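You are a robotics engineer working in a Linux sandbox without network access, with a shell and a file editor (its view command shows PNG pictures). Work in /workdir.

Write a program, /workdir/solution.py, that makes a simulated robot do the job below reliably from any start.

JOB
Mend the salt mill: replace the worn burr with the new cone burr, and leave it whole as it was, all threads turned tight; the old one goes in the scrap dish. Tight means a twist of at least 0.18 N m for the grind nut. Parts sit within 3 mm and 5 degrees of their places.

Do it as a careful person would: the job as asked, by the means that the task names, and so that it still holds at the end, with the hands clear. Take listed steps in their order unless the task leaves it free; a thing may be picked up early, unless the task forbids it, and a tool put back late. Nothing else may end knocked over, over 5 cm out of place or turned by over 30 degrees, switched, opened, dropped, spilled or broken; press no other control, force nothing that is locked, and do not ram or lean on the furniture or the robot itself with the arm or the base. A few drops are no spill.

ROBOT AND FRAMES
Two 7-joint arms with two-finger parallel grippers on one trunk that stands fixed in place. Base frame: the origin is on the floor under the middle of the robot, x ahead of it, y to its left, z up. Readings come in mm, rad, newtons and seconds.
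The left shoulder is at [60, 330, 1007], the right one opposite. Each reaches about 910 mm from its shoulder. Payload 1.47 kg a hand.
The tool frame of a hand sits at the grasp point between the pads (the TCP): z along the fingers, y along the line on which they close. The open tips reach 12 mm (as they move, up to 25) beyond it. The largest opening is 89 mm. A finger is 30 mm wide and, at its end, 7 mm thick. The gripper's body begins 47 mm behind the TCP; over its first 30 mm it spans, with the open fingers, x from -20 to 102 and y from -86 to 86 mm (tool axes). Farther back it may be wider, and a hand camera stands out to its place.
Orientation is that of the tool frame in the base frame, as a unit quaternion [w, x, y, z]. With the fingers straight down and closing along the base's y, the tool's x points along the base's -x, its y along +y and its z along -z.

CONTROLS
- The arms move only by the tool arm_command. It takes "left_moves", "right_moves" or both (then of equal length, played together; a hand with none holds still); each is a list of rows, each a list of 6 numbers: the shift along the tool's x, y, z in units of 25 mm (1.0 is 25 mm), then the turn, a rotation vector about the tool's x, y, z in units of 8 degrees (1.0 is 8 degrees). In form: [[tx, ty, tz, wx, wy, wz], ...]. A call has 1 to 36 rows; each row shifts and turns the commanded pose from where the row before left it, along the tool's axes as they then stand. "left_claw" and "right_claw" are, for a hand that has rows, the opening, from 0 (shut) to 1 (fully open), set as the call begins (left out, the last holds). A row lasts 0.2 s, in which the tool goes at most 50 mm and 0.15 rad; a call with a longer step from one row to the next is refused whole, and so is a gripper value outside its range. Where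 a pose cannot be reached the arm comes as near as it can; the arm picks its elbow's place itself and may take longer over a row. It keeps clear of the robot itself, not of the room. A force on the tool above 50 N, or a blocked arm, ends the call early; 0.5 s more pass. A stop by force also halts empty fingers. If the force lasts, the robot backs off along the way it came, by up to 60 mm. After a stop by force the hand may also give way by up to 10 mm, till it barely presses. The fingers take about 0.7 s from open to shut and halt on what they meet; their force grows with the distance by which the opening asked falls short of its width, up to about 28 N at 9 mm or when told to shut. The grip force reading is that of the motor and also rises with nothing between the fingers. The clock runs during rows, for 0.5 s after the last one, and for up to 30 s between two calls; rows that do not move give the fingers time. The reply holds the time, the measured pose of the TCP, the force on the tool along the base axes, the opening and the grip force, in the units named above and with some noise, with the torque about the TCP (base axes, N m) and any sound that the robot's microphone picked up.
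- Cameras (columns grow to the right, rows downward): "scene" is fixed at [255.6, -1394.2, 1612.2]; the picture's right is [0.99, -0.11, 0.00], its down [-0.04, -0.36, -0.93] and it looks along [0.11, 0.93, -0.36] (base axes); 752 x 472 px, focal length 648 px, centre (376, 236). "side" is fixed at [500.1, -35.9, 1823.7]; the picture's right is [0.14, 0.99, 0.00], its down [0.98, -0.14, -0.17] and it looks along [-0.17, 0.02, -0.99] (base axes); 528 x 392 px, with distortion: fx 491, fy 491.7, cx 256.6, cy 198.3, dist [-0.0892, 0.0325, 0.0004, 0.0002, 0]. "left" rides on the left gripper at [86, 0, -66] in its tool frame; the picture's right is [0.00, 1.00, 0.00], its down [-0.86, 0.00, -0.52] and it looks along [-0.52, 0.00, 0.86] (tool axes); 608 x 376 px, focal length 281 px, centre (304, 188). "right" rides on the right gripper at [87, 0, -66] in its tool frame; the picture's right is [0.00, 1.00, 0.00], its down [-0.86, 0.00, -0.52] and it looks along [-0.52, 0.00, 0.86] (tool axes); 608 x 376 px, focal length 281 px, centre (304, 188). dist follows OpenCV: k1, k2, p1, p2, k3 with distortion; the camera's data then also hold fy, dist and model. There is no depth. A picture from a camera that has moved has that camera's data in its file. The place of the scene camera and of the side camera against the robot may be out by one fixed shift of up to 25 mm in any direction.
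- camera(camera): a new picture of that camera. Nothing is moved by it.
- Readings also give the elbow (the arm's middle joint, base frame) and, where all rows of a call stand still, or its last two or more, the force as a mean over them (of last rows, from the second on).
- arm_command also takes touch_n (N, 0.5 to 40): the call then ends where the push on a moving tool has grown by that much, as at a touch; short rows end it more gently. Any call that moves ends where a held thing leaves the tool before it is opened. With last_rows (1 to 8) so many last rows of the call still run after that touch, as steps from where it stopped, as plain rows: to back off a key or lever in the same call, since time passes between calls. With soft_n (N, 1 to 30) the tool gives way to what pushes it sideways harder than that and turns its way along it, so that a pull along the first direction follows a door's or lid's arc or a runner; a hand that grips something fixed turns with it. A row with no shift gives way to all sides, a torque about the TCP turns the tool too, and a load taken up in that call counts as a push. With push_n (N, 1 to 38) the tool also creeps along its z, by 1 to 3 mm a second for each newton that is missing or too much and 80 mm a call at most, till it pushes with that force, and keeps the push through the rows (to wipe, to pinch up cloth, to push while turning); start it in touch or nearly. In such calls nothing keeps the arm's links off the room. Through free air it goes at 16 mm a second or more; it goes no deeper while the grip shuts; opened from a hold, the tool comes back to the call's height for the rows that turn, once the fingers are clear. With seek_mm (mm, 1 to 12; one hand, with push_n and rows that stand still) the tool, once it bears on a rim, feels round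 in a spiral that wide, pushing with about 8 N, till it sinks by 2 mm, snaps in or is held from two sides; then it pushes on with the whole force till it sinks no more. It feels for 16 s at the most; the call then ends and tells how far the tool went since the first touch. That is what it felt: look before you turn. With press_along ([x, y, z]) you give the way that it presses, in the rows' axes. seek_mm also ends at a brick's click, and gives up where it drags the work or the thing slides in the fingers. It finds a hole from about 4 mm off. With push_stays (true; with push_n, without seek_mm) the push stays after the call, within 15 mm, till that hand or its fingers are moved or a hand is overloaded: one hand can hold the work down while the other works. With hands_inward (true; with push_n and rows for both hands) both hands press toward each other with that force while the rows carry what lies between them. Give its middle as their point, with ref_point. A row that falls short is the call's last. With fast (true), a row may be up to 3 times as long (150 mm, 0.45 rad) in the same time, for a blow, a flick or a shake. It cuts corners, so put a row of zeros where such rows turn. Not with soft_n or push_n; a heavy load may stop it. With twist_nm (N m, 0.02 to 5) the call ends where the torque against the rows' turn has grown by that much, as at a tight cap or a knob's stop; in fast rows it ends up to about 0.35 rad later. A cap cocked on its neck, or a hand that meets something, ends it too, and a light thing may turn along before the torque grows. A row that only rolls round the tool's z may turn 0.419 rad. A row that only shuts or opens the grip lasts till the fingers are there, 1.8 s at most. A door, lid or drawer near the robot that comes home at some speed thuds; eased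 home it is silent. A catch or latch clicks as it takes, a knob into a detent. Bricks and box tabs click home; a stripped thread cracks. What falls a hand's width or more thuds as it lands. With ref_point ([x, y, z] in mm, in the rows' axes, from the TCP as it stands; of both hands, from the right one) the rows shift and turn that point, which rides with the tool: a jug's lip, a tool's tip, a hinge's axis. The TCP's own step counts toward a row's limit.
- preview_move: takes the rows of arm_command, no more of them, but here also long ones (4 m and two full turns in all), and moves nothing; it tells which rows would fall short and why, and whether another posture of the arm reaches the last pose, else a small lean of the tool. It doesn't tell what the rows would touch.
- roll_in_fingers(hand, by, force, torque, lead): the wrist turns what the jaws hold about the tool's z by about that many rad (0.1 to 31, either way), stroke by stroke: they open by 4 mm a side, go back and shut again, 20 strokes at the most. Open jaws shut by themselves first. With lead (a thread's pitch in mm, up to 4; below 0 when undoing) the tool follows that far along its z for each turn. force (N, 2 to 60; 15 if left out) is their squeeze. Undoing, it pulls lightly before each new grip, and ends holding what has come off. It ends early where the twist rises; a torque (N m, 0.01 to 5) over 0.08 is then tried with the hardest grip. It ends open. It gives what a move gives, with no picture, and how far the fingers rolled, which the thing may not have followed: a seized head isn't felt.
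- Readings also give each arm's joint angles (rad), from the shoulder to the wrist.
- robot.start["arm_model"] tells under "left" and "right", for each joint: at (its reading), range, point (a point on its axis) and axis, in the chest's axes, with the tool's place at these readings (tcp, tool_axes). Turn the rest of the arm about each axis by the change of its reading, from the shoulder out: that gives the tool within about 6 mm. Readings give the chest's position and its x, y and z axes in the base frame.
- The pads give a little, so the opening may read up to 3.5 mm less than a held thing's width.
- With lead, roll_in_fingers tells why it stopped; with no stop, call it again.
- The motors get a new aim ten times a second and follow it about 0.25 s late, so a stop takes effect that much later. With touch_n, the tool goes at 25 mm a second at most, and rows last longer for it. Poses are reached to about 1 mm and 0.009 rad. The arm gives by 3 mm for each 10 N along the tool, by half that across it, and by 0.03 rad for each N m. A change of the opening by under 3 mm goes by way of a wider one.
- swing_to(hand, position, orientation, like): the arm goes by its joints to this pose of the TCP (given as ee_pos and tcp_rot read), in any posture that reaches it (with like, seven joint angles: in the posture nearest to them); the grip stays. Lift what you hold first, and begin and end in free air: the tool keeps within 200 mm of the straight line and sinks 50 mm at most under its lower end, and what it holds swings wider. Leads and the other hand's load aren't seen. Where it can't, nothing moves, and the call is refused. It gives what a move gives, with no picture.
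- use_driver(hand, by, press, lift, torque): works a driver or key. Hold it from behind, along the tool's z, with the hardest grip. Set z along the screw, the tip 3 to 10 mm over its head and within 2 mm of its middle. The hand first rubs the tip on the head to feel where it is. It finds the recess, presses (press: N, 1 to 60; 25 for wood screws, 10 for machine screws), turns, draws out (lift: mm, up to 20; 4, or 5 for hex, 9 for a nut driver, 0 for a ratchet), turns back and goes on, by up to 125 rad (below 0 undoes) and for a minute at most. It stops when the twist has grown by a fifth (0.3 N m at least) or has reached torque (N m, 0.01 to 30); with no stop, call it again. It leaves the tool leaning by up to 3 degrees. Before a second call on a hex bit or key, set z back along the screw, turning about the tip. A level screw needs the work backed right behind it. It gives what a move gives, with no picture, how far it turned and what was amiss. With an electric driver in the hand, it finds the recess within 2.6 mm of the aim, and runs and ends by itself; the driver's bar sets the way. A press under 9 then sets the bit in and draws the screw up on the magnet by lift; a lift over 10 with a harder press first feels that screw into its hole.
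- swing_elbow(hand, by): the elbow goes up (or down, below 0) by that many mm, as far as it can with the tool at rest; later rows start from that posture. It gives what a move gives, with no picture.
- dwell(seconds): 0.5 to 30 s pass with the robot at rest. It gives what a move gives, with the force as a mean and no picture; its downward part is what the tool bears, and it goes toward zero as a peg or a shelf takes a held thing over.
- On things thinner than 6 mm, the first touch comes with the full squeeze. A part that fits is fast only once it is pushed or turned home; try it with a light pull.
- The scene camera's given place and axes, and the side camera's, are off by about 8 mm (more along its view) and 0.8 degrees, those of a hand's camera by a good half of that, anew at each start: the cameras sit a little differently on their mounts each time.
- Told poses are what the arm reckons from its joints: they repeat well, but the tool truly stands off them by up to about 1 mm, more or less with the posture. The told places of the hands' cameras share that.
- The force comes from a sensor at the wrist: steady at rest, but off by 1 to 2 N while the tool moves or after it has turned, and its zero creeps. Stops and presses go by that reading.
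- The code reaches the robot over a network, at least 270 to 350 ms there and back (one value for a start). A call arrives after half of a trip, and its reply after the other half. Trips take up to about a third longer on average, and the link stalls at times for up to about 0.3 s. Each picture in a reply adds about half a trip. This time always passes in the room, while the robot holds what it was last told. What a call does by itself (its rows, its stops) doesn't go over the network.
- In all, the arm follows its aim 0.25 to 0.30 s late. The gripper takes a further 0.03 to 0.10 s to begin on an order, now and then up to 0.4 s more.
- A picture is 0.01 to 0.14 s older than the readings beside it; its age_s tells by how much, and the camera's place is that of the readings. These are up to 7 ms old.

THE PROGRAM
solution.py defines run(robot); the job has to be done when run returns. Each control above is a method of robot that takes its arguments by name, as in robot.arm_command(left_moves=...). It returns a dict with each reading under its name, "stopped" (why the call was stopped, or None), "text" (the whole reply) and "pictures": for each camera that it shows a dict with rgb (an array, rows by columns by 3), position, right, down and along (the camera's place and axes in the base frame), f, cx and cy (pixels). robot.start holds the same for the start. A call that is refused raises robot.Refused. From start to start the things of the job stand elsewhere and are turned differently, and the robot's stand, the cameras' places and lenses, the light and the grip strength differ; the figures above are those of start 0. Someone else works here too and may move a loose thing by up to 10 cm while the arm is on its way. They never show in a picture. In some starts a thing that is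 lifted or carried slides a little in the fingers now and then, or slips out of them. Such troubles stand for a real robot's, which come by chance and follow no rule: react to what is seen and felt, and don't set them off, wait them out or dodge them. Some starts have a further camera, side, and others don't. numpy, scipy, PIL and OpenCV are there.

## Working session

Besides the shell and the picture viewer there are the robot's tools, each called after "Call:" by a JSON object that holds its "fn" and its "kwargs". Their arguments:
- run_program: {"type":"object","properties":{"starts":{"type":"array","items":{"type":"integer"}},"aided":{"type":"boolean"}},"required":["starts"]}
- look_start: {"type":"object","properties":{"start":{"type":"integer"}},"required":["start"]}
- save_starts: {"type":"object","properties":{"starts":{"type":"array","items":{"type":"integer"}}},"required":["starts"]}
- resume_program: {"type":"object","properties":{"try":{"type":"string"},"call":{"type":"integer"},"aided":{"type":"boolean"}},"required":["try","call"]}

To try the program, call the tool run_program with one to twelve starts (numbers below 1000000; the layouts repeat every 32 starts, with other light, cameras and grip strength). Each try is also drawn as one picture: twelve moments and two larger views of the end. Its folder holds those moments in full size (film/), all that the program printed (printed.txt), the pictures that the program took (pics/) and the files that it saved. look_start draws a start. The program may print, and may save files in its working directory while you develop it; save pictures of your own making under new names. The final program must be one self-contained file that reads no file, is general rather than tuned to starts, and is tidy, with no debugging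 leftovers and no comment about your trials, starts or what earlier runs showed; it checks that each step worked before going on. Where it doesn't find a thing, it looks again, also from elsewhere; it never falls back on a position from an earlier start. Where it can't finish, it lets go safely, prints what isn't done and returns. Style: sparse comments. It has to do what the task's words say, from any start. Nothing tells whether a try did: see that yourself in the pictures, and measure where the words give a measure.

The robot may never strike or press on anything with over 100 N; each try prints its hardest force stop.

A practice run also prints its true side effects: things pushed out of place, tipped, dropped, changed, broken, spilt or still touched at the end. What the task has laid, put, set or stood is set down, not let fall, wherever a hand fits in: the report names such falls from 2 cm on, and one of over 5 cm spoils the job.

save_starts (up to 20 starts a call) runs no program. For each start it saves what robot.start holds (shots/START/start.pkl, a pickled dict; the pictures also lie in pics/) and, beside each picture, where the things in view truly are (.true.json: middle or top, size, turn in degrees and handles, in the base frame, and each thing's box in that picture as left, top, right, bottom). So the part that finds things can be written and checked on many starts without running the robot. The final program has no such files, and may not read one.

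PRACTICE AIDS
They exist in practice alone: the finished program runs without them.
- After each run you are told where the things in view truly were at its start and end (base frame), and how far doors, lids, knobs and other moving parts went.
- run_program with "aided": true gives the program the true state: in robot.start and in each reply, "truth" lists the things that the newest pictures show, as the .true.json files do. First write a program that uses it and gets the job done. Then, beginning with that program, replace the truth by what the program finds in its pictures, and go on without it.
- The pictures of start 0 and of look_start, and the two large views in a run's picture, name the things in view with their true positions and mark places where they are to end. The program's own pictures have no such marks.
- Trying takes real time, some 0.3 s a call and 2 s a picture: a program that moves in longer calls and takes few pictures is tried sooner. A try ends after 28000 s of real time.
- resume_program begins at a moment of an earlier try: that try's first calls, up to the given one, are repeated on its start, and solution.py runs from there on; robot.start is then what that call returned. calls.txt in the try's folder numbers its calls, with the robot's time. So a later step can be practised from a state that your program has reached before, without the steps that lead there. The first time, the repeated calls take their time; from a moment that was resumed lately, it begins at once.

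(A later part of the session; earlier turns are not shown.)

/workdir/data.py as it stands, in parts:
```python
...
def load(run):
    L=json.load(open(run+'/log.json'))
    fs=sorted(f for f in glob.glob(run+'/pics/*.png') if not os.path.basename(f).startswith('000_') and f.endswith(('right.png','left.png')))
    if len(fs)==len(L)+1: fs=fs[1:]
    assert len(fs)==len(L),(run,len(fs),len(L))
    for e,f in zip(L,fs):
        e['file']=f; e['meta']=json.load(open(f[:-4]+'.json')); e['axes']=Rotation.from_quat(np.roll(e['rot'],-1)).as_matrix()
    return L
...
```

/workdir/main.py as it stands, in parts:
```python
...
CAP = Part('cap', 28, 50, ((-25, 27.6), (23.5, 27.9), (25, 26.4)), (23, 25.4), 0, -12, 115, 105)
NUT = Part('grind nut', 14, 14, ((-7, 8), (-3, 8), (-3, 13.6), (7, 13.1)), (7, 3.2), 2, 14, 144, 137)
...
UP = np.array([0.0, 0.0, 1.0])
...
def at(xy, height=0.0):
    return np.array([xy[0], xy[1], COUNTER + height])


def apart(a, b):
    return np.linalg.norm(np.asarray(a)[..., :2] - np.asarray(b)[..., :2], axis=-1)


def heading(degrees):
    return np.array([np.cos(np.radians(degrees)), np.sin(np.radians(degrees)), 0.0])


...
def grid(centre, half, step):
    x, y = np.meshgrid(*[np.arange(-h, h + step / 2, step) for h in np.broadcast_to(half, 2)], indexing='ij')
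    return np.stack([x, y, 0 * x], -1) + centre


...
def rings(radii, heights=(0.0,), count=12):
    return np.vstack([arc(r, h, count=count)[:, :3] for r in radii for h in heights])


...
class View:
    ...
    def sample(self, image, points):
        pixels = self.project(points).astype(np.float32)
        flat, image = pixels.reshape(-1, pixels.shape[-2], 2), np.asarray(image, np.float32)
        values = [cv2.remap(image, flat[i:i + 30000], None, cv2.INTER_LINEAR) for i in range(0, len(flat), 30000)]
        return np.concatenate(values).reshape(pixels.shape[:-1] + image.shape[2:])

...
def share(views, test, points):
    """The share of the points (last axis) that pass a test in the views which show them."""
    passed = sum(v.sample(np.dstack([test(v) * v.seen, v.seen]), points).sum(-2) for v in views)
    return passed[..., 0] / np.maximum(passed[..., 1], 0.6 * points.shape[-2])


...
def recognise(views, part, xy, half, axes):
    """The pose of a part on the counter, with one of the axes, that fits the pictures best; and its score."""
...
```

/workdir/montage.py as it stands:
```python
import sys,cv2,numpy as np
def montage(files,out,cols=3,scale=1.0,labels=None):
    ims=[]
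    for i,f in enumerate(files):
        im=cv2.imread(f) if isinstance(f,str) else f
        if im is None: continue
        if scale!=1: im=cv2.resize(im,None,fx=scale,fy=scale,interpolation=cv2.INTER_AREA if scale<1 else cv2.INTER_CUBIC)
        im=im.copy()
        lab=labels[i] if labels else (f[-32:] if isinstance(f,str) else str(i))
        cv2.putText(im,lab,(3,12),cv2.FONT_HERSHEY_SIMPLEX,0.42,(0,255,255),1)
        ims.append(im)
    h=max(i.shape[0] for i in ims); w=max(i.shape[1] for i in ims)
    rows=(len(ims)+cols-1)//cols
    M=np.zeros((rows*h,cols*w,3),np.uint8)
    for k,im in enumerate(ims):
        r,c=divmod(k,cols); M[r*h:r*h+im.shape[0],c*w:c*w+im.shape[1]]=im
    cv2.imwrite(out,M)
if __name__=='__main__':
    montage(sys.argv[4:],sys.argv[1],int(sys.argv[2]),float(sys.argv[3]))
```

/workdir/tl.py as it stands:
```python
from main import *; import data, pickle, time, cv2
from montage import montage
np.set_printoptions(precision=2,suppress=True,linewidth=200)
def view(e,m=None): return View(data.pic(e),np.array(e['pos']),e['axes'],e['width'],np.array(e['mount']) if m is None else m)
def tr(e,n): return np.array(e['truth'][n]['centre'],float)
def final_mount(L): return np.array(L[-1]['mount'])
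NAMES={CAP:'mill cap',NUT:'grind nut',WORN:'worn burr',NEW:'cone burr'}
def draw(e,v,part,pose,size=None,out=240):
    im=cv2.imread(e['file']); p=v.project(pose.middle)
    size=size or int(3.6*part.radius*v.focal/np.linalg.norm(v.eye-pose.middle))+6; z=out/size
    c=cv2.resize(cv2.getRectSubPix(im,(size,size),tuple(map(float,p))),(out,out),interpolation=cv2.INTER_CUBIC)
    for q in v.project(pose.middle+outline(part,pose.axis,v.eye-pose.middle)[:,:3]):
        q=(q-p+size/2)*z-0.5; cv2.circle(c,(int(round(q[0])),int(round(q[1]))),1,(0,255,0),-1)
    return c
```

Call:
{"fn": "run_program", "kwargs": {"starts": [6,9,14,16,17,18,19,20,23,25,27,28], "aided": true}}

```text
start 6: the program ran to its end; ended at 150 s after 78 calls; force stops 0; side effects: none; picture: runs/034_start6/film.png
truly, at the start (base frame, mm): salt mill middle [491.0, -187.0, 962.0], turned -45.0 degrees; cone burr middle [499.0, 15.0, 903.0], turned 9.0 degrees; mill cap middle [491.0, -187.0, 1020.0], turned -45.0 degrees; scrap top [483.0, 121.0, 894.0], turned -102.0 degrees; scrap dish middle [483.0, 121.0, 900.0], turned -102.0 degrees; teaspoon middle [620.0, 50.0, 897.0], turned -90.0 degrees; kettle lid middle [811.0, 65.0, 1105.0], turned to -0.0 degrees (shut 0.0, open 82.0); kettle switch middle [713.0, 13.0, 928.0], turned to 0.0 degrees (shut 0.0, open 14.0); kitchen scale tare button middle [654.0, -245.0, 909.0], slid to -0.0 (shut 0.0, open 2.0)
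truly, at the end (base frame, mm): salt mill middle [491.0, -187.0, 962.0], turned -45.0 degrees; cone burr middle [499.0, 15.0, 903.0], turned 9.0 degrees; mill cap middle [491.0, -187.0, 1020.0], turned -45.0 degrees; scrap top [483.0, 121.0, 894.0], turned -102.0 degrees; kitchen scale tare button middle [654.0, -245.0, 909.0], slid to -0.0 (shut 0.0, open 2.0); cereal bowl middle [690.0, -380.0, 921.0], turned -90.0 degrees; scrap dish middle [483.0, 121.0, 900.0], turned -102.0 degrees
truly, parts that move: kettle lid turns from 0 (shut) to 82 (open) degrees: -0 at the start, -0 to -0 on the way, -0 at the end; kettle switch turns from 0 (shut) to 14 (open) degrees: 0 at the start, 0 to 0 on the way, 0 at the end; kitchen scale tare button slides from 0 (shut) to 2 (open) mm: -0 at the start, -0 to -0 on the way, -0 at the end
Stopped: the mill was not found. Not done: find the mill, the dish and the new burr; take the cap off; unscrew the grind nut; put the worn burr in the scrap dish; fit the new burr; set the grind nut on; tighten the grind nut; put the cap back.

start 9: the program ran to its end; ended at 694 s after 354 calls; force stops 0; side effects: none; picture: runs/034_start9/film.png
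truly, at the start (base frame, mm): salt mill middle [472.0, -67.0, 962.0], turned -108.0 degrees; cone burr middle [552.0, -99.0, 903.0], turned -114.0 degrees; mill cap middle [472.0, -67.0, 1020.0], turned -108.0 degrees; scrap top [475.0, 100.0, 894.0], turned -95.0 degrees; scrap dish middle [475.0, 100.0, 900.0], turned -95.0 degrees
truly, at the end (base frame, mm): salt mill middle [472.0, -65.0, 962.0], turned -108.0 degrees; cone burr middle [471.0, -64.0, 1008.0], turned -89.0 degrees; mill cap middle [472.0, -65.0, 1020.0], turned -107.0 degrees; worn burr middle [476.0, 100.0, 907.0], turned -105.0 degrees; scrap top [475.0, 100.0, 894.0], turned -95.0 degrees; scrap dish middle [475.0, 100.0, 900.0], turned -95.0 degrees; kitchen scale tare button middle [704.0, -245.0, 909.0], slid to -0.0 (shut 0.0, open 2.0); cereal bowl middle [740.0, -380.0, 921.0], turned -90.0 degrees
truly, parts that move: kettle switch turns from 0 (shut) to 14 (open) degrees: 0 at the start, 0 to 0 on the way, 0 at the end; kitchen scale tare button slides from 0 (shut) to 2 (open) mm: -0 at the start, -0 to -0 on the way, -0 at the end; cutlery drawer slides from 0 (shut) to 420 (open) mm: 0 at the start, 0 to 0 on the way, 0 at the end; cloth drawer slides from 0 (shut) to 420 (open) mm: 0 at the start, 0 to 0 on the way, 0 at the end; store cupboard door turns from 0 (shut) to 100 (open) degrees: 0 at the start, 0 to 0 on the way, 0 at the end
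The mill is mended.

start 14: the program ran to its end; ended at 1370 s after 722 calls; force stops 0; side effects: none; picture: runs/034_start14/film.png
truly, at the start (base frame, mm): salt mill middle [607.0, -246.0, 962.0], turned -121.0 degrees; cone burr middle [720.0, -55.0, 903.0], turned -43.0 degrees; mill cap middle [607.0, -246.0, 1020.0], turned -121.0 degrees; scrap top [608.0, -33.0, 894.0], turned 24.0 degrees; scrap dish middle [608.0, -33.0, 900.0], turned 24.0 degrees
truly, at the end (base frame, mm): salt mill middle [608.0, -244.0, 962.0], turned -120.0 degrees; cone burr middle [608.0, -243.0, 1008.0], turned -45.0 degrees; grind nut middle [608.0, -244.0, 1028.0], turned -142.0 degrees; mill cap middle [178.0, -46.0, 73.0], turned 162.0 degrees; worn burr middle [607.0, -31.0, 907.0], turned -123.0 degrees; scrap top [608.0, -33.0, 894.0], turned 24.0 degrees
truly, parts that move: kitchen scale tare button slides from 0 (shut) to 2 (open) mm: -0 at the start, -0 to -0 on the way, -0 at the end; kettle switch turns from 0 (shut) to 14 (open) degrees: 0 at the start, 0 to 0 on the way, 0 at the end; kettle lid turns from 0 (shut) to 82 (open) degrees: -0 at the start, -0 to -0 on the way, -0 at the end; cutlery drawer slides from 0 (shut) to 420 (open) mm: 0 at the start, 0 to 0 on the way, 0 at the end; cloth drawer slides from 0 (shut) to 420 (open) mm: 0 at the start, 0 to 0 on the way, 0 at the end; store cupboard door turns from 0 (shut) to 100 (open) degrees: 0 at the start, 0 to 0 on the way, 0 at the end
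Stopped: the cap could not be set down. Not done: put the cap back.

start 16: the program ran to its end; ended at 623 s after 341 calls; force stops 0; side effects: none; picture: runs/034_start16/film.png
truly, at the start (base frame, mm): salt mill middle [631.0, -219.0, 962.0], turned -160.0 degrees; cone burr middle [556.0, -161.0, 903.0], turned 66.0 degrees; mill cap middle [631.0, -219.0, 1020.0], turned -160.0 degrees; scrap top [600.0, 11.0, 894.0], turned -109.0 degrees; scrap dish middle [600.0, 11.0, 900.0], turned -109.0 degrees
truly, at the end (base frame, mm): salt mill middle [631.0, -218.0, 962.0], turned -158.0 degrees; cone burr middle [632.0, -217.0, 1008.0], turned -81.0 degrees; mill cap middle [631.0, -218.0, 1020.0], turned -155.0 degrees; worn burr middle [600.0, 12.0, 907.0], turned -159.0 degrees; scrap top [600.0, 11.0, 894.0], turned -109.0 degrees; kitchen scale tare button middle [754.0, -345.0, 909.0], slid to -0.0 (shut 0.0, open 2.0)
truly, parts that move: kettle switch turns from 0 (shut) to 14 (open) degrees: 0 at the start, 0 to 0 on the way, 0 at the end; kitchen scale tare button slides from 0 (shut) to 2 (open) mm: -0 at the start, -0 to -0 on the way, -0 at the end; kettle lid turns from 0 (shut) to 82 (open) degrees: -0 at the start, -0 to -0 on the way, -0 at the end; cutlery drawer slides from 0 (shut) to 420 (open) mm: 0 at the start, 0 to 0 on the way, 0 at the end; cloth drawer slides from 0 (shut) to 420 (open) mm: 0 at the start, 0 to 0 on the way, 0 at the end; store cupboard door turns from 0 (shut) to 100 (open) degrees: 0 at the start, 0 to 0 on the way, 0 at the end
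The mill is mended.

start 17: the program ran to its end; ended at 897 s after 495 calls; force stops 0; side effects: none; picture: runs/034_start17/film.png
truly, at the start (base frame, mm): salt mill middle [609.0, -82.0, 962.0], turned -136.0 degrees; cone burr middle [681.0, -208.0, 903.0], turned -97.0 degrees; mill cap middle [609.0, -82.0, 1020.0], turned -136.0 degrees; scrap top [558.0, 93.0, 894.0], turned -128.0 degrees; scrap dish middle [558.0, 93.0, 900.0], turned -128.0 degrees
truly, at the end (base frame, mm): salt mill middle [608.0, -82.0, 962.0], turned -134.0 degrees; cone burr middle [609.0, -82.0, 1008.0], turned 94.0 degrees; mill cap middle [608.0, -82.0, 1020.0], turned -131.0 degrees; worn burr middle [558.0, 94.0, 907.0], turned -137.0 degrees; scrap top [558.0, 93.0, 894.0], turned -128.0 degrees; scrap dish middle [558.0, 93.0, 900.0], turned -128.0 degrees
truly, parts that move: kettle switch turns from 0 (shut) to 14 (open) degrees: 0 at the start, 0 to 0 on the way, 0 at the end; kitchen scale tare button slides from 0 (shut) to 2 (open) mm: -0 at the start, -0 to -0 on the way, -0 at the end; kettle lid turns from 0 (shut) to 82 (open) degrees: -0 at the start, -0 to -0 on the way, -0 at the end; cutlery drawer slides from 0 (shut) to 420 (open) mm: 0 at the start, 0 to 0 on the way, 0 at the end; cloth drawer slides from 0 (shut) to 420 (open) mm: 0 at the start, 0 to 0 on the way, 0 at the end; store cupboard door turns from 0 (shut) to 100 (open) degrees: 0 at the start, 0 to 0 on the way, 0 at the end
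The mill is mended.

start 18: the program ran to its end; ended at 638 s after 330 calls; force stops 0; side effects: none; picture: runs/034_start18/film.png
truly, at the start (base frame, mm): salt mill middle [499.0, -78.0, 962.0], turned -121.0 degrees; cone burr middle [616.0, -58.0, 903.0], turned -142.0 degrees; mill cap middle [499.0, -78.0, 1020.0], turned -121.0 degrees; scrap top [503.0, 96.0, 894.0], turned -114.0 degrees; scrap dish middle [503.0, 96.0, 900.0], turned -114.0 degrees; teaspoon middle [670.0, 50.0, 897.0], turned -90.0 degrees
truly, at the end (base frame, mm): salt mill middle [499.0, -75.0, 962.0], turned -121.0 degrees; cone burr middle [500.0, -75.0, 1008.0], turned -145.0 degrees; mill cap middle [499.0, -75.0, 1020.0], turned -112.0 degrees; worn burr middle [503.0, 96.0, 907.0], turned -119.0 degrees; scrap top [503.0, 96.0, 894.0], turned -114.0 degrees; kitchen scale tare button middle [704.0, -245.0, 909.0], slid to -0.0 (shut 0.0, open 2.0); scrap dish middle [503.0, 96.0, 900.0], turned -114.0 degrees; cereal bowl middle [740.0, -380.0, 921.0], turned -90.0 degrees
truly, parts that move: kettle switch turns from 0 (shut) to 14 (open) degrees: 0 at the start, 0 to 0 on the way, 0 at the end; kettle lid turns from 0 (shut) to 82 (open) degrees: -0 at the start, -0 to -0 on the way, -0 at the end; kitchen scale tare button slides from 0 (shut) to 2 (open) mm: -0 at the start, -0 to -0 on the way, -0 at the end; cutlery drawer slides from 0 (shut) to 420 (open) mm: 0 at the start, 0 to 0 on the way, 0 at the end; cloth drawer slides from 0 (shut) to 420 (open) mm: 0 at the start, 0 to 0 on the way, 0 at the end; store cupboard door turns from 0 (shut) to 100 (open) degrees: 0 at the start, 0 to 0 on the way, 0 at the end
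The mill is mended.

start 19: the program ran to its end; ended at 687 s after 363 calls; force stops 0; side effects: none; picture: runs/034_start19/film.png
truly, at the start (base frame, mm): salt mill middle [576.0, -21.0, 962.0], turned -98.0 degrees; cone burr middle [693.0, 72.0, 903.0], turned 6.0 degrees; mill cap middle [576.0, -21.0, 1020.0], turned -98.0 degrees; scrap top [581.0, 148.0, 894.0], turned -177.0 degrees; scrap dish middle [581.0, 148.0, 900.0], turned -177.0 degrees
truly, at the end (base frame, mm): salt mill middle [577.0, -24.0, 962.0], turned -99.0 degrees; cone burr middle [577.0, -24.0, 1008.0], turned 16.0 degrees; mill cap middle [577.0, -24.0, 1020.0], turned -93.0 degrees; worn burr middle [582.0, 149.0, 907.0], turned -87.0 degrees; scrap top [581.0, 148.0, 894.0], turned -177.0 degrees; scrap dish middle [581.0, 148.0, 900.0], turned -177.0 degrees
truly, parts that move: kitchen scale tare button slides from 0 (shut) to 2 (open) mm: -0 at the start, -0 to -0 on the way, -0 at the end; kettle switch turns from 0 (shut) to 14 (open) degrees: 0 at the start, 0 to 0 on the way, 0 at the end; kettle lid turns from 0 (shut) to 82 (open) degrees: -0 at the start, -0 to -0 on the way, -0 at the end; cutlery drawer slides from 0 (shut) to 420 (open) mm: 0 at the start, 0 to 0 on the way, 0 at the end; cloth drawer slides from 0 (shut) to 420 (open) mm: 0 at the start, 0 to 0 on the way, 0 at the end; store cupboard door turns from 0 (shut) to 100 (open) degrees: 0 at the start, 0 to 0 on the way, 0 at the end
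The mill is mended.

start 20: the program ran to its end; ended at 799 s after 412 calls; force stops 0; side effects: none; picture: runs/034_start20/film.png
truly, at the start (base frame, mm): salt mill middle [457.0, -51.0, 962.0], turned -120.0 degrees; cone burr middle [476.0, 47.0, 903.0], turned 63.0 degrees; mill cap middle [457.0, -51.0, 1020.0], turned -120.0 degrees; scrap top [463.0, 140.0, 894.0], turned -84.0 degrees; scrap dish middle [463.0, 140.0, 900.0], turned -84.0 degrees
truly, at the end (base frame, mm): salt mill middle [458.0, -52.0, 962.0], turned -120.0 degrees; cone burr middle [458.0, -52.0, 1008.0], turned -47.0 degrees; mill cap middle [458.0, -52.0, 1020.0], turned -119.0 degrees; worn burr middle [462.0, 139.0, 907.0], turned -122.0 degrees; scrap top [463.0, 140.0, 894.0], turned -84.0 degrees; scrap dish middle [463.0, 140.0, 900.0], turned -84.0 degrees; kitchen scale tare button middle [654.0, -245.0, 909.0], slid to -0.0 (shut 0.0, open 2.0); cereal bowl middle [690.0, -380.0, 921.0], turned -90.0 degrees
truly, parts that move: kettle switch turns from 0 (shut) to 14 (open) degrees: 0 at the start, 0 to 0 on the way, 0 at the end; kettle lid turns from 0 (shut) to 82 (open) degrees: -0 at the start, -0 to -0 on the way, -0 at the end; kitchen scale tare button slides from 0 (shut) to 2 (open) mm: -0 at the start, -0 to -0 on the way, -0 at the end; cutlery drawer slides from 0 (shut) to 420 (open) mm: 0 at the start, 0 to 0 on the way, 0 at the end; store cupboard door turns from 0 (shut) to 100 (open) degrees: 0 at the start, 0 to 0 on the way, 0 at the end; cloth drawer slides from 0 (shut) to 420 (open) mm: 0 at the start, 0 to 0 on the way, 0 at the end
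The mill is mended.

start 23: the program ran to its end; ended at 522 s after 287 calls; force stops 0; side effects: none; picture: runs/034_start23/film.png
truly, at the start (base frame, mm): salt mill middle [522.0, -34.0, 962.0], turned -146.0 degrees; cone burr middle [630.0, -144.0, 903.0], turned -163.0 degrees; mill cap middle [522.0, -34.0, 1020.0], turned -146.0 degrees; scrap top [549.0, 98.0, 894.0], turned -71.0 degrees; scrap dish middle [549.0, 98.0, 900.0], turned -71.0 degrees
truly, at the end (base frame, mm): salt mill middle [522.0, -34.0, 962.0], turned -146.0 degrees; cone burr middle [522.0, -34.0, 1008.0], turned 171.0 degrees; grind nut middle [553.0, -200.0, 897.0], turned -131.0 degrees; mill cap middle [637.0, -249.0, 915.0], turned -150.0 degrees; worn burr middle [547.0, 100.0, 907.0], turned -145.0 degrees; scrap top [549.0, 98.0, 894.0], turned -71.0 degrees; scrap dish middle [549.0, 98.0, 900.0], turned -71.0 degrees
truly, parts that move: kettle switch turns from 0 (shut) to 14 (open) degrees: 0 at the start, 0 to 0 on the way, 0 at the end; kitchen scale tare button slides from 0 (shut) to 2 (open) mm: -0 at the start, -0 to -0 on the way, -0 at the end; kettle lid turns from 0 (shut) to 82 (open) degrees: -0 at the start, -0 to -0 on the way, -0 at the end; store cupboard door turns from 0 (shut) to 100 (open) degrees: 0 at the start, 0 to 0 on the way, 0 at the end; cutlery drawer slides from 0 (shut) to 420 (open) mm: 0 at the start, 0 to 0 on the way, 0 at the end; cloth drawer slides from 0 (shut) to 420 (open) mm: 0 at the start, 0 to 0 on the way, 0 at the end
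Stopped: the grind nut was not found on the counter. Not done: set the grind nut on; tighten the grind nut; put the cap back.

start 25: the program ran to its end; ended at 634 s after 329 calls; force stops 0; side effects: none; picture: runs/034_start25/film.png
truly, at the start (base frame, mm): salt mill middle [521.0, -122.0, 962.0], turned -41.0 degrees; cone burr middle [514.0, 19.0, 903.0], turned -148.0 degrees; mill cap middle [521.0, -122.0, 1020.0], turned -41.0 degrees; scrap top [532.0, 121.0, 894.0], turned 89.0 degrees; scrap dish middle [532.0, 121.0, 900.0], turned 89.0 degrees; teaspoon middle [670.0, 100.0, 897.0], turned -90.0 degrees
truly, at the end (base frame, mm): salt mill middle [521.0, -124.0, 962.0], turned -41.0 degrees; cone burr middle [522.0, -124.0, 1008.0], turned 136.0 degrees; mill cap middle [521.0, -124.0, 1020.0], turned -40.0 degrees; worn burr middle [533.0, 120.0, 907.0], turned -40.0 degrees; scrap top [532.0, 121.0, 894.0], turned 89.0 degrees; scrap dish middle [532.0, 121.0, 900.0], turned 89.0 degrees; cereal bowl middle [740.0, -330.0, 921.0], turned -90.0 degrees; kitchen scale tare button middle [704.0, -195.0, 909.0], slid to -0.0 (shut 0.0, open 2.0)
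truly, parts that move: kettle switch turns from 0 (shut) to 14 (open) degrees: 0 at the start, 0 to 0 on the way, 0 at the end; kettle lid turns from 0 (shut) to 82 (open) degrees: -0 at the start, -0 to -0 on the way, -0 at the end; kitchen scale tare button slides from 0 (shut) to 2 (open) mm: -0 at the start, -0 to -0 on the way, -0 at the end; cutlery drawer slides from 0 (shut) to 420 (open) mm: 0 at the start, 0 to 0 on the way, 0 at the end; cloth drawer slides from 0 (shut) to 420 (open) mm: 0 at the start, 0 to 0 on the way, 0 at the end; store cupboard door turns from 0 (shut) to 100 (open) degrees: 0 at the start, 0 to 0 on the way, 0 at the end
The mill is mended.

start 27: the program ran to its end; ended at 594 s after 323 calls; force stops 0; side effects: none; picture: runs/034_start27/film.png
truly, at the start (base frame, mm): salt mill middle [594.0, -202.0, 962.0], turned -108.0 degrees; cone burr middle [437.0, -59.0, 903.0], turned 70.0 degrees; mill cap middle [594.0, -202.0, 1020.0], turned -108.0 degrees; scrap top [504.0, 46.0, 894.0], turned 114.0 degrees; scrap dish middle [504.0, 46.0, 900.0], turned 114.0 degrees; teaspoon middle [670.0, 50.0, 897.0], turned -90.0 degrees
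truly, at the end (base frame, mm): salt mill middle [594.0, -202.0, 962.0], turned -109.0 degrees; cone burr middle [594.0, -202.0, 1008.0], turned 62.0 degrees; mill cap middle [594.0, -202.0, 1020.0], turned -108.0 degrees; worn burr middle [503.0, 47.0, 907.0], turned -115.0 degrees; scrap top [504.0, 46.0, 894.0], turned 114.0 degrees; kitchen scale tare button middle [704.0, -245.0, 909.0], slid to -0.0 (shut 0.0, open 2.0); cereal bowl middle [740.0, -380.0, 921.0], turned -90.0 degrees
truly, parts that move: kettle switch turns from 0 (shut) to 14 (open) degrees: 0 at the start, 0 to 0 on the way, 0 at the end; kettle lid turns from 0 (shut) to 82 (open) degrees: -0 at the start, -0 to -0 on the way, -0 at the end; kitchen scale tare button slides from 0 (shut) to 2 (open) mm: -0 at the start, -0 to -0 on the way, -0 at the end; cutlery drawer slides from 0 (shut) to 420 (open) mm: 0 at the start, 0 to 0 on the way, 0 at the end; cloth drawer slides from 0 (shut) to 420 (open) mm: 0 at the start, 0 to 0 on the way, 0 at the end; store cupboard door turns from 0 (shut) to 100 (open) degrees: 0 at the start, 0 to 0 on the way, 0 at the end
The mill is mended.

start 28: the program ran to its end; ended at 674 s after 363 calls; force stops 0; side effects: none; picture: runs/034_start28/film.png
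truly, at the start (base frame, mm): salt mill middle [564.0, -56.0, 962.0], turned -72.0 degrees; cone burr middle [645.0, 7.0, 903.0], turned -2.0 degrees; mill cap middle [564.0, -56.0, 1020.0], turned -72.0 degrees; scrap top [541.0, 98.0, 894.0], turned 171.0 degrees; scrap dish middle [541.0, 98.0, 900.0], turned 171.0 degrees; teaspoon middle [670.0, 150.0, 897.0], turned -90.0 degrees
truly, at the end (base frame, mm): salt mill middle [563.0, -57.0, 962.0], turned -72.0 degrees; cone burr middle [563.0, -57.0, 1008.0], turned -23.0 degrees; mill cap middle [563.0, -57.0, 1020.0], turned -73.0 degrees; worn burr middle [540.0, 98.0, 907.0], turned -82.0 degrees; scrap top [541.0, 98.0, 894.0], turned 171.0 degrees; cereal bowl middle [740.0, -280.0, 921.0], turned -90.0 degrees; scrap dish middle [541.0, 98.0, 900.0], turned 171.0 degrees
truly, parts that move: kettle switch turns from 0 (shut) to 14 (open) degrees: 0 at the start, 0 to 0 on the way, 0 at the end; kitchen scale tare button slides from 0 (shut) to 2 (open) mm: -0 at the start, -0 to -0 on the way, -0 at the end; cutlery drawer slides from 0 (shut) to 420 (open) mm: 0 at the start, 0 to 0 on the way, 0 at the end; cloth drawer slides from 0 (shut) to 420 (open) mm: 0 at the start, 0 to 0 on the way, 0 at the end; store cupboard door turns from 0 (shut) to 100 (open) degrees: 0 at the start, 0 to 0 on the way, 0 at the end
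The mill is mended.
```

```bash
cd /workdir && cp main.py main_v2.py; cat runs/034_start6/dev.txt | cut -c1-200; echo ------; sed -n '/RECOVER\|left the tool/,$p' runs/034_start23/dev.txt | cut -c1-200 | head -60
```

```text
[0] STEP survey call 0
[44] calib False [0. 0. 0.] [0. 0. 0.] [-52.2 438.2]
[92] calib False [0. 0. 0.] [0. 0. 0.] [-52.2 438.2]
[141] calib False [0. 0. 0.] [0. 0. 0.] [-69.3 435.3]
[150] END {'salt mill': ([491.0, -187.0, 962.0], -45.0, 0), 'mill cap': ([491.0, -187.0, 1020.0], -45.0, 0)}
------
[368] STOP stopped in row 10 (right hand): the held thing left the tool; the commanded pose is now the measured one
[372]   short right [ 529.7  -81.6 1086. ] [ 530.5  -86.1 1087.3] -194 0 [0.37, 0.188, 0.126, 1.468, -0.026, 1.487, 0.738]
[379]     recognise 254 0.35 grind nut [522.2 -69.6 903.6] [-0. -1.  0.] err [-30.8 130.4] (0, -131.0)
[390]     recognise 235 0.34 grind nut [513.7 -70.1 903.6] [-0.8  0.6  0. ] err [-39.3 129.9] (0, -131.0)
[390]   examine [529.7 -81.6] grind nut None true [ 553. -200.  897.] (0, -131.0)
[411]     recognise 253 0.39 grind nut [ 633.  -220.5  903.6] [ 0.6 -0.8  0. ] err [ 80.  -20.5] (0, -131.0)
[423]     recognise 216 0.36 grind nut [ 633.5 -228.5  903.6] [0.3 1.  0. ] err [ 80.5 -28.5] (0, -131.0)
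[423]   examine [ 635. -215.] grind nut None true [ 553. -200.  897.] (0, -131.0)
[430]     recognise 255 0.51 grind nut [ 623.  -253.5  903.6] [ 0.6 -0.8  0. ] err [ 70.  -53.5] (0, -131.0)
[444]     recognise 136 0.22 grind nut [ 616.  -244.   903.6] [ 0.9 -0.3  0. ] err [ 63. -44.] (0, -131.0)
[444]   examine [ 610. -265.] grind nut None true [ 553. -200.  897.] (0, -131.0)
[452]   examine [ 545. -190.] grind nut None true [ 553. -200.  897.] (0, -131.0)
[458]     recognise 254 0.34 grind nut [531.   32.  903.6] [0.1 1.  0. ] err [-22. 232.] (0, -131.0)
[458]   examine [545.  10.] grind nut None true [ 553. -200.  897.] (0, -131.0)
[497]     recognise 293 0.37 grind nut [ 892.5 -107.   903.6] [-0. -1.  0.] err [339.5  93. ] (0, -131.0)
[505]     recognise 266 0.54 grind nut [884.  -98.  903.6] [0.1 1.  0. ] err [331. 102.] (0, -131.0)
[505]   examine [ 880. -105.] grind nut None true [ 553. -200.  897.] (0, -131.0)
[507]   short right [ 892.5 -107.  1140. ] [ 889.2 -109.5 1094.1] -138 0 [0.258, 1.105, 0.01, 0.389, -0.014, 0.784, -0.003]
[522] END {'salt mill': ([522.0, -34.0, 962.0], -146.0, 0), 'mill cap': ([637.0, -249.0, 915.0], -150.0, 0), 'worn burr': ([547.0, 100.0, 907.0], -145.0, 0)}
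```

```bash
cd /workdir && sed -n '/replace_cap/,$p' runs/034_start14/dev.txt | cut -c1-190 | grep -v "  mill\|recognise" | head -110
```

```text
[753] STEP replace_cap call 395
[790]   examine [ 623.5 -357. ] cap [ 623.  -357.5  917.9] [ 0.2 -1.   0. ] err [1.  0.5] (90, -171.0)
[790]   angles cap [-260.7    0.     0. ]
[807] picked cap in_hand [ 0.2  0.  10.7] [1. 0. 0.] true [ 0.7  0.1 10.6] (90, -171.0)
[817] SLID mill cap [ 1.1  0.5 10.1] [-1.1 -0.2 10.8] tilt 90 tcp [629.8, -400.2, 942.8]
[822]   let go cap -0.3 [-0.1, -0.3, 0.5]
[822] MOVED mill cap [629.0, -401.0, 918.0] [625.0, -398.0, 918.0] tilt 90
[825] parked cap cap [ 630. -400.  918.] [ 0.6  0.8 -0. ] err [ 5. -2.] (90, -37.0)
[848]   examine [ 630. -400.] cap [ 626.5 -396.   917.9] [0.6 0.8 0. ] err [1.5 2. ] (90, -37.0)
[848]   angles cap [-125.4   30.   -90. ]
[865] picked cap in_hand [-0.3  0.  10.2] [ 0.9  0.  -0.5] true [-2.1  0.5 11.1] (90, -35.0)
[873]   let go cap 0.3 [0.4, 0.1, 0.2]
[876] TURNED cap [ 626.7 -396.1  915.2] [ 0. -0.  1.] err [-0.3  0.9] (180, -91.0) call 460
[900]   examine [ 626.7 -396.1] cap [ 627.2 -395.1  915. ] [-0. -0. -1.] err [0.2 1.9] (180, -91.0)
[900]   angles cap [-126.5  -60.    90. ]
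[917] picked cap in_hand [-0.4  0.   9.8] [-0.9  0.   0.5] true [ 0.2  0.6 10.8] (179, -91.0)
[926]   let go cap 1.8 [0.0, -0.1, 0.5]
[928] TURNED cap [ 624.8 -396.6  917.9] [-0.6 -0.8 -0. ] err [-1.2  2.4] (90, -37.0) call 488
[952]   examine [ 624.8 -396.6] cap [ 627.8 -397.1  917.9] [0.6 0.8 0. ] err [1.8 1.9] (90, -37.0)
[952]   angles cap [-125.4   30.   -90. ]
[972] picked cap in_hand [1.  0.  9.7] [ 0.9  0.  -0.5] true [-1.6  1.  11.1] (90, -36.0)
[980]   let go cap 1.4 [0.1, -0.1, 0.3]
[983] TURNED cap [ 627.9 -397.1  915. ] [-0.  0.  1.] err [-0.1  0.9] (180, -84.0) call 518
[1007]   examine [ 627.9 -397.1] cap [ 628.4 -397.1  915. ] [-0. -0. -1.] err [0.4 0.9] (180, -84.0)
[1007]   angles cap [-126.7  -60.    90. ]
[1023] picked cap in_hand [-0.1  0.   9.5] [-0.9 -0.   0.5] true [ 0.7  0.4 10.9] (180, -83.0)
[1031]   let go cap 1.9 [-0.4, 0.0, -0.1]
[1031] MOVED mill cap [626.0, -399.0, 918.0] [622.0, -396.0, 918.0] tilt 90
[1034] TURNED cap [ 625.7 -398.1  917.9] [-0.6 -0.8 -0. ] err [ 3.7 -2.1] (90, -37.0) call 545
[1058]   examine [ 625.7 -398.1] cap [ 623.7 -394.1  917.9] [0.6 0.8 0. ] err [1.7 1.9] (90, -37.0)
[1058]   angles cap [-125.4   30.   -90. ]
[1077] picked cap in_hand [ 0.2  0.  10.1] [ 0.9 -0.  -0.5] true [-2.1 -0.3 11.3] (90, -36.0)
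[1085]   let go cap 1.0 [-0.1, 0.2, 0.7]
[1088] TURNED cap [ 623.7 -394.1  915.2] [ 0. -0.  1.] err [-0.3  0.9] (180, -91.0) call 575
[1112]   examine [ 623.7 -394.1] cap [ 624.2 -393.6  915. ] [-0. -0. -1.] err [0.2 1.4] (180, -91.0)
[1112]   angles cap [-126.4  -60.    90. ]
[1131] picked cap in_hand [-0.5  0.  10.2] [-0.9 -0.   0.5] true [-0.3 -0.2 10.6] (180, -91.0)
[1139]   let go cap 1.1 [0.5, 0.1, 0.2]
[1139] MOVED mill cap [621.0, -396.0, 918.0] [627.0, -400.0, 918.0] tilt 90
[1142] TURNED cap [ 622.  -394.5  918. ] [-0.6 -0.8 -0. ] err [-5.   5.5] (90, -37.0) call 604
[1166]   examine [ 622.  -394.5] cap [ 628.5 -398.   917.9] [0.6 0.8 0. ] err [1.5 2. ] (90, -37.0)
[1166]   angles cap [-125.4   30.   -90. ]
[1185] picked cap in_hand [ 0.4  0.  10.6] [ 0.9 -0.  -0.5] true [-1.1 -0.6 11.3] (90, -35.0)
[1193]   let go cap 0.8 [0.5, -0.4, 0.2]
[1196] TURNED cap [ 628.5 -398.   915.2] [-0. -0.  1.] err [0.5 1. ] (180, -74.0) call 634
[1205]   examine [ 628.5 -398. ] cap [ 627.5 -396.   915. ] [0. 0. 1.] err [-0.5  3. ] (180, -74.0)
[1205]   angles cap [-186.6    0.     0. ]
[1216]   OTHER END cap [ 628.7 -396.2  915. ] [0. 0. 1.] err [0.7 2.8] (180, -74.0)
[1216]   angles cap [-126.6  -60.    90. ]
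[1233] picked cap in_hand [ 0.2  0.  10.2] [-0.9 -0.   0.5] true [ 0.7  0.6 11.1] (180, -74.0)
[1242]   let go cap 1.8 [0.2, 0.3, 0.6]
[1245] TURNED cap [ 625.9 -398.5  917.9] [-0.6 -0.8  0. ] err [ 2.9 -0.5] (90, -37.0) call 658
[1269]   examine [ 625.9 -398.5] cap [ 623.9 -396.   917.9] [0.6 0.8 0. ] err [0.9 2. ] (90, -37.0)
[1269]   angles cap [-125.4   30.   -90. ]
[1286] picked cap in_hand [0.  0.  9.8] [ 0.9  0.  -0.5] true [-1.2 -0.1 10.4] (90, -35.0)
[1287] SLID mill cap [ 8.8 -0.3 29.8] [ 5.5  0.6 24.9] tilt 151 tcp [618.4, -402.4, 939.7]
[1293]   grip cap in_hand [0.  0.  9.8] [ 0.9  0.  -0.5] true [ 5.2  0.3 25.3] (151, -66.0)
[1306]   grip cap in_hand [ 9.5 -1.9  9.2] [ 0.9  0.  -0.5] true [ 5.1 -0.2 25.5] (151, -68.0)
[1318]   grip cap in_hand [ 9.5 -1.9  9.2] [ 0.9  0.  -0.5] true [ 5.8  0.3 26. ] (151, -78.0)
[1329]   grip cap in_hand [ 9.5 -1.9  9.2] [ 0.9  0.  -0.5] true [ 5.2 -0.2 25.6] (151, -71.0)
[1340]   grip cap in_hand [9.2 0.8 9.6] [ 0.9  0.  -0.5] true [ 5.3  1.  25.5] (151, -62.0)
[1340] SLID mill cap [ 5.5  0.6 24.9] [ 6.  -0.2 30.5] tilt 151 tcp [565.0, -351.3, 962.0]
[1353]   grip cap in_hand [ 7.  -0.8 13.8] [ 0.9  0.  -0.5] true [ 5.   0.4 30. ] (151, -58.0)
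[1359] SLID mill cap [ 6.  -0.2 30.5] [-400.5   89.5  -32.2] tilt 25 tcp [603.6, -164.2, 1121.0]
[1359] heard thud
[1359] STOP stopped in row 17 (right hand): the held thing left the tool; the commanded pose is now the measured one
[1363] MOVED mill cap [361.0, -123.0, 791.0] [178.0, -46.0, 73.0] tilt 90
[1363] heard thud
[1370] END {'salt mill': ([608.0, -244.0, 962.0], -120.0, 0), 'mill cap': ([178.0, -46.0, 73.0], 162.0, 90), 'worn burr': ([607.0, -31.0, 907.0], -123.0, 0)}
```

```bash
cd /workdir && cat > t22.py <<'E'
from tl import *
ims=[];lab=[]
L=data.load('runs/034_start6')
for e in L[:3]: ims.append(cv2.resize(cv2.imread(e['file']),(480,297))); lab.append('6 %.0f'%e['time'])
V=[view(e) for e in L[:3]]
spots = grid(at((620,-100)), (280,420), 5.0)
wood = share(V, brown, spots[..., None, :] + rings([18], (3, 15, 30, 42), 6)); above = share(V, brown, spots[..., None, :] + rings([22], (100, 112), 6)); sc=wood-.5*above
for c in ((491,-187),(439,251)): m=apart(spots,c)<25; i=np.where(m,sc,-9).argmax(); print(c,sc.flat[i],wood.flat[i],above.flat[i])
L=data.load('runs/034_start23')
for e in L:
    if 445<e['time']<453:
        v=view(e); c=tr(e,'grind nut'); ims.append(cv2.resize(cv2.imread(e['file']),(480,297))); lab.append('23 %.0f'%e['time']); print(v.sample(v.warmth,c+rings([4,8])).mean(),v.sample(v.light,c+rings([4,8])).mean(), recognise([v],NUT,(545,-190),8,[UP]))
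L=data.load('runs/034_start14')
E=[e for e in L if 830<e['time']<850 and 'look_closely' in e['tag']]
s=[]
for e in E:
    v=view(e); c=tr(e,'mill cap')
    for sg in (1,-1):
        p,sc=recognise([v],CAP,c,5,[sg*heading(53)]); ims.append(cv2.resize(draw(e,v,CAP,p,out=297),(480,297))); lab.append(f'14 {sg} {sc:.2f}')
montage(ims,'v/a.png',3,1,lab)
E
python t22.py
```

```text
(491, -187) 0.7590468 0.7590468 0.0
(439, 251) 0.8933333 0.8933333 0.0
-0.13524577 1.220647 (Pose(middle=array([ 552.5, -199.5,  897. ]), axis=array([0., 0., 1.])), np.float64(1.318171358793972))
-0.074637435 0.54337126 (Pose(middle=array([ 552.5, -199. ,  897. ]), axis=array([0., 0., 1.])), np.float64(1.0977311710906965))
```

View /workdir/v/a.png

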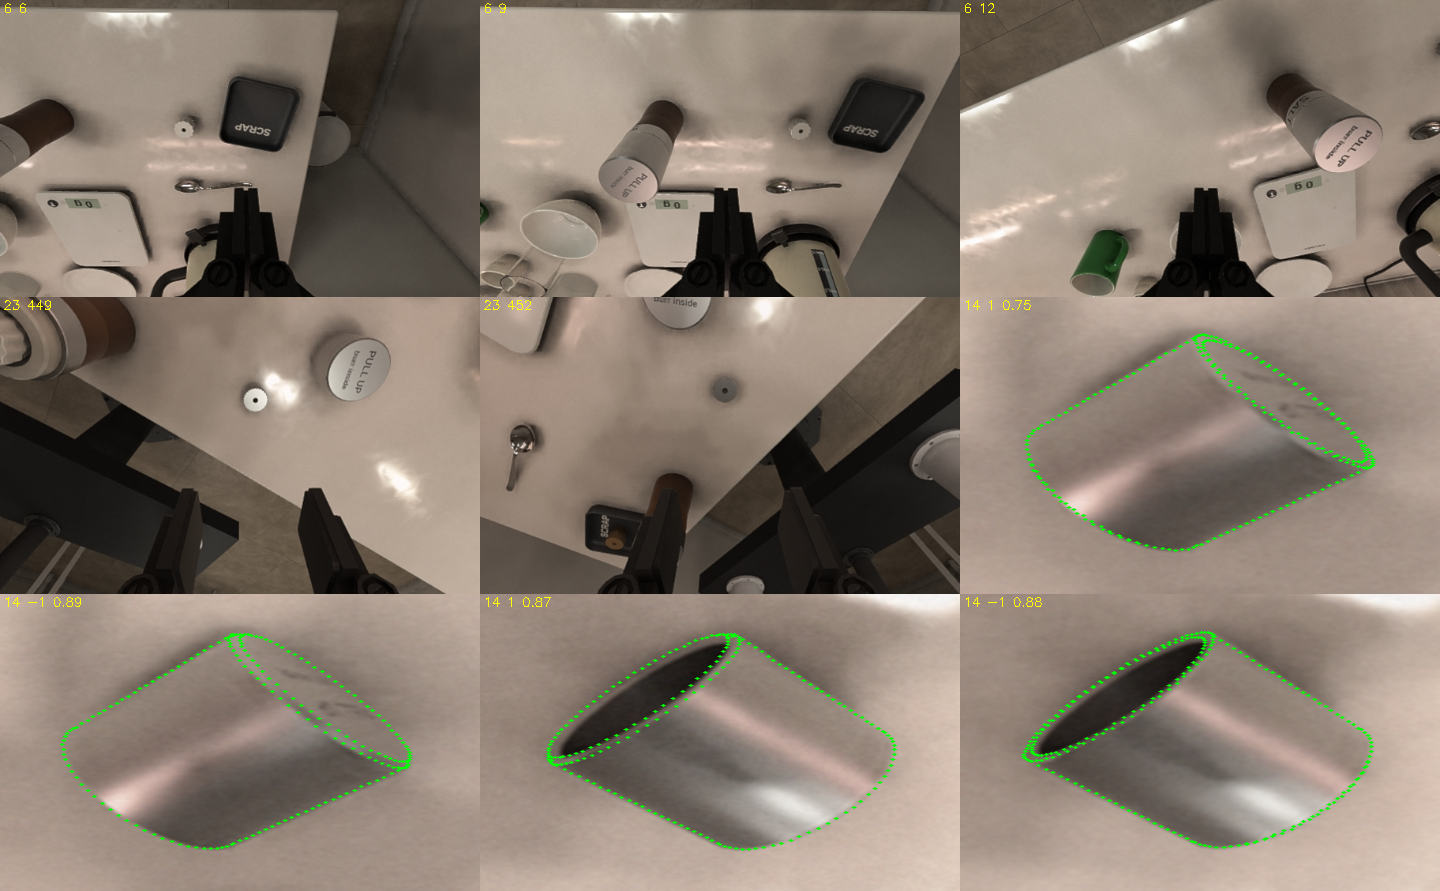

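```bash
cd /workdir && grep -n "MOVED\|parked\|SLID" runs/034_start23/dev.txt | cut -c1-170; echo; for s in 9 14 16 17 18 19 20 25 27 28; do echo "== $s"; grep "SLID\|MOVED\|STOP\|RECOVER\|NOT TAKEN\|short\|OTHER\|REFUSED\|None\|TURNED" runs/034_start$s/dev.txt | cut -c1-150 | head -$([ $s = 14 ] && echo 9 || echo 14); done
```

```text
11:[109] parked cap cap [ 570.  -220.   915.2] [-0. -0.  1.] err [0. 1.] (0, -146.0)
16:[241] parked grind nut grind nut [ 570. -320.  897.] [0. 0. 1.] err [-2.  1.] (0, 174.0)
25:[303] MOVED mill cap [570.0, -221.0, 915.0] [637.0, -249.0, 915.0] tilt 0
37:[368] SLID grind nut [ 1.5  0.9 19.9] [ 50.  109.7 198. ] tilt 0 tcp [529.7, -81.6, 1094.9]

== 9
[96] SLID mill cap [-0.4 -0.2 13.3] [-0.9 -0.6 16.9] tilt 0 tcp [529.3, -221.1, 983.9]
[579] MOVED mill cap [529.0, -221.0, 915.0] [587.0, -201.0, 915.0] tilt 0
[581] MOVED mill cap [587.0, -201.0, 915.0] [595.0, -198.0, 915.0] tilt 0
[594]   examine [ 529.5 -221. ] cap None true [ 595. -198.  915.] (0, -137.0)
== 14
[100] SLID mill cap [-0.6  0.7 13. ] [ -1.8  -1.7 191.4] tilt 0 tcp [630.2, -400.5, 1122.4]
[103] MOVED mill cap [629.0, -399.0, 931.0] [622.0, -358.0, 918.0] tilt 90
[122]   examine [ 630.2 -400.5] cap None true [ 622. -358.  918.] (90, -171.0)
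[168] RECOVER ['worn burr', 'grind nut'] {'new burr': array([721.9, -52.8, 903. ]), 'cap': array([ 623.5, -357. ,  917.9])}
[315] STOP stopped in row 1 (right hand): the held thing left the tool; the commanded pose is now the measured one
[335] RECOVER ['worn burr', 'grind nut'] {'new burr': array([721.9, -52.8, 903. ]), 'cap': array([ 623.5, -357. ,  917.9])}
[387] SLID grind nut [ 0.3  0.2 20.7] [ 0.6  0.2 24.5] tilt 0 tcp [649.6, -460.6, 1093.5]
[817] SLID mill cap [ 1.1  0.5 10.1] [-1.1 -0.2 10.8] tilt 90 tcp [629.8, -400.2, 942.8]
[822] MOVED mill cap [629.0, -401.0, 918.0] [625.0, -398.0, 918.0] tilt 90
== 16
[324] SLID cone burr [ 0.1 -1.  26.4] [-0.4  1.4 27. ] tilt 0 tcp [631.5, -217.7, 1077.0]
== 17
[414] MOVED grind nut [539.0, -396.0, 920.0] [539.0, -413.0, 897.0] tilt 0
[422]   examine [ 589.9 -340.5] grind nut None true [ 539. -413.  897.] (0, -161.0)
[444] RECOVER ['new burr'] {'cap': array([ 590. , -240. ,  915.2]), 'grind nut': array([ 539., -413.,  897.])}
[471] STOP stopped in row 8 (right hand): the held thing left the tool; the commanded pose is now the measured one
[498]   examine [ 539.6 -413.6] grind nut None true [ 533. -449.  897.] (180, 143.0)
[525] RECOVER ['new burr'] {'cap': array([ 590. , -240. ,  915.2]), 'grind nut': array([ 533. , -449.5,  897. ])}
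[545]   OTHER END grind nut [ 533.1 -449.5  897. ] [0. 0. 1.] err [ 0.1 -0.5] (180, 143.0)
[569] TURNED grind nut [ 532.8 -449.3  903.6] [-0.7 -0.7 -0. ] err [-0.2 -1.3] (90, 136.0) call 312
[618] TURNED grind nut [ 533.1 -449.2  897.1] [-0. -0.  1.] err [ 0.1 -0.2] (0, 128.0) call 341
[644] SLID grind nut [ 0.4 -0.2 20.6] [-0.2 -0.1 24.1] tilt 0 tcp [608.3, -83.1, 1064.1]
[866] SLID mill cap [-0.   0.4 13.1] [-0.3 -0.  17. ] tilt 1 tcp [608.4, -83.1, 1046.0]
== 18
== 19
== 20
[686] MOVED mill cap [490.0, -220.0, 915.0] [542.0, -235.0, 915.0] tilt 0
[700]   examine [ 490.5 -219.5] cap None true [ 542. -235.  915.] (0, -148.0)
== 25
== 27
[267] SLID worn burr [ 0.  -0.3 25.9] [-0.3 -0.3 35.2] tilt 0 tcp [503.3, 46.6, 1111.2]
== 28
[592] STOP stopped in row 8 (right hand): the held thing left the tool; the commanded pose is now the measured one
[604] RECOVER ['new burr', 'grind nut'] {'cap': array([ 528.5, -221.1,  915. ])}
```

```bash
cd /workdir && cat > t23.py <<'E'
from tl import *
import glob
for run in sorted(glob.glob('runs/02[34]_*')+glob.glob('runs/034_*')):
    L=data.load(run); V=[view(e) for e in L[:3]]; c=tr(L[8],'salt mill')
    spots = grid(at((620,-100)), (280,420), 5.0)
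    wood = share(V, brown, spots[..., None, :] + rings([18], (3, 15, 30, 42), 6)); above = share(V, brown, spots[..., None, :] + rings([22], (100, 112), 6))
    around=share(V, lambda v:v.light>0.6, spots[..., None, :] + rings([48]))
    m=apart(spots,c)<25; far=apart(spots,c)>60
    o=[]
    for sc in (wood-.5*above, wood-.5*above+.5*around, (wood-.5*above)*np.minimum(around/.5,1)):
        o+=[sc[m].max(),sc[far].max()]
    print(run[5:],np.array(o))
E
python t23.py
```

```text
023_start14 [0.97 0.49 1.38 0.66 0.97 0.36]
023_start15 [0.91 0.67 1.3  0.84 0.91 0.54]
023_start16 [0.96 0.31 1.35 0.54 0.96 0.25]
023_start17 [1.   0.59 1.42 0.7  1.   0.41]
023_start18 [0.83 0.56 1.22 0.78 0.83 0.49]
023_start19 [0.96 0.16 1.35 0.5  0.96 0.16]
024_start14 [0.97 0.47 1.37 0.65 0.97 0.35]
024_start15 [0.91 0.69 1.29 0.87 0.91 0.61]
024_start17 [0.99 0.51 1.42 0.64 0.99 0.32]
024_start18 [0.82 0.56 1.21 0.78 0.82 0.49]
024_start19 [0.97 0.15 1.36 0.5  0.97 0.15]
024_start20 [0.66 0.68 1.03 0.79 0.66 0.32]
024_start21 [0.78 0.45 1.12 0.6  0.78 0.29]
024_start22 [0.94 0.39 1.35 0.51 0.94 0.14]
024_start23 [0.95 0.78 1.33 0.85 0.95 0.56]
024_start24 [1.   0.5  1.4  0.68 1.   0.42]
024_start25 [0.72 0.12 1.12 0.52 0.72 0.11]
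024_start26 [0.95 0.38 1.33 0.57 0.95 0.21]
034_start14 [0.97 0.48 1.38 0.65 0.97 0.36]
034_start16 [0.96 0.31 1.35 0.55 0.96 0.25]
034_start17 [0.99 0.58 1.42 0.66 0.99 0.35]
034_start18 [0.82 0.58 1.21 0.8  0.82 0.52]
034_start19 [0.97 0.14 1.35 0.5  0.97 0.14]
034_start20 [0.65 0.68 1.03 0.79 0.65 0.35]
034_start23 [0.95 0.78 1.34 0.85 0.95 0.55]
034_start25 [0.74 0.14 1.12 0.53 0.74 0.14]
034_start27 [0.99 0.52 1.36 0.74 0.99 0.46]
034_start28 [0.97 0.17 1.37 0.57 0.97 0.14]
034_start6 [0.76 0.89 1.15 1.13 0.76 0.83]
034_start9 [0.68 0.5  1.05 0.72 0.68 0.45]
```

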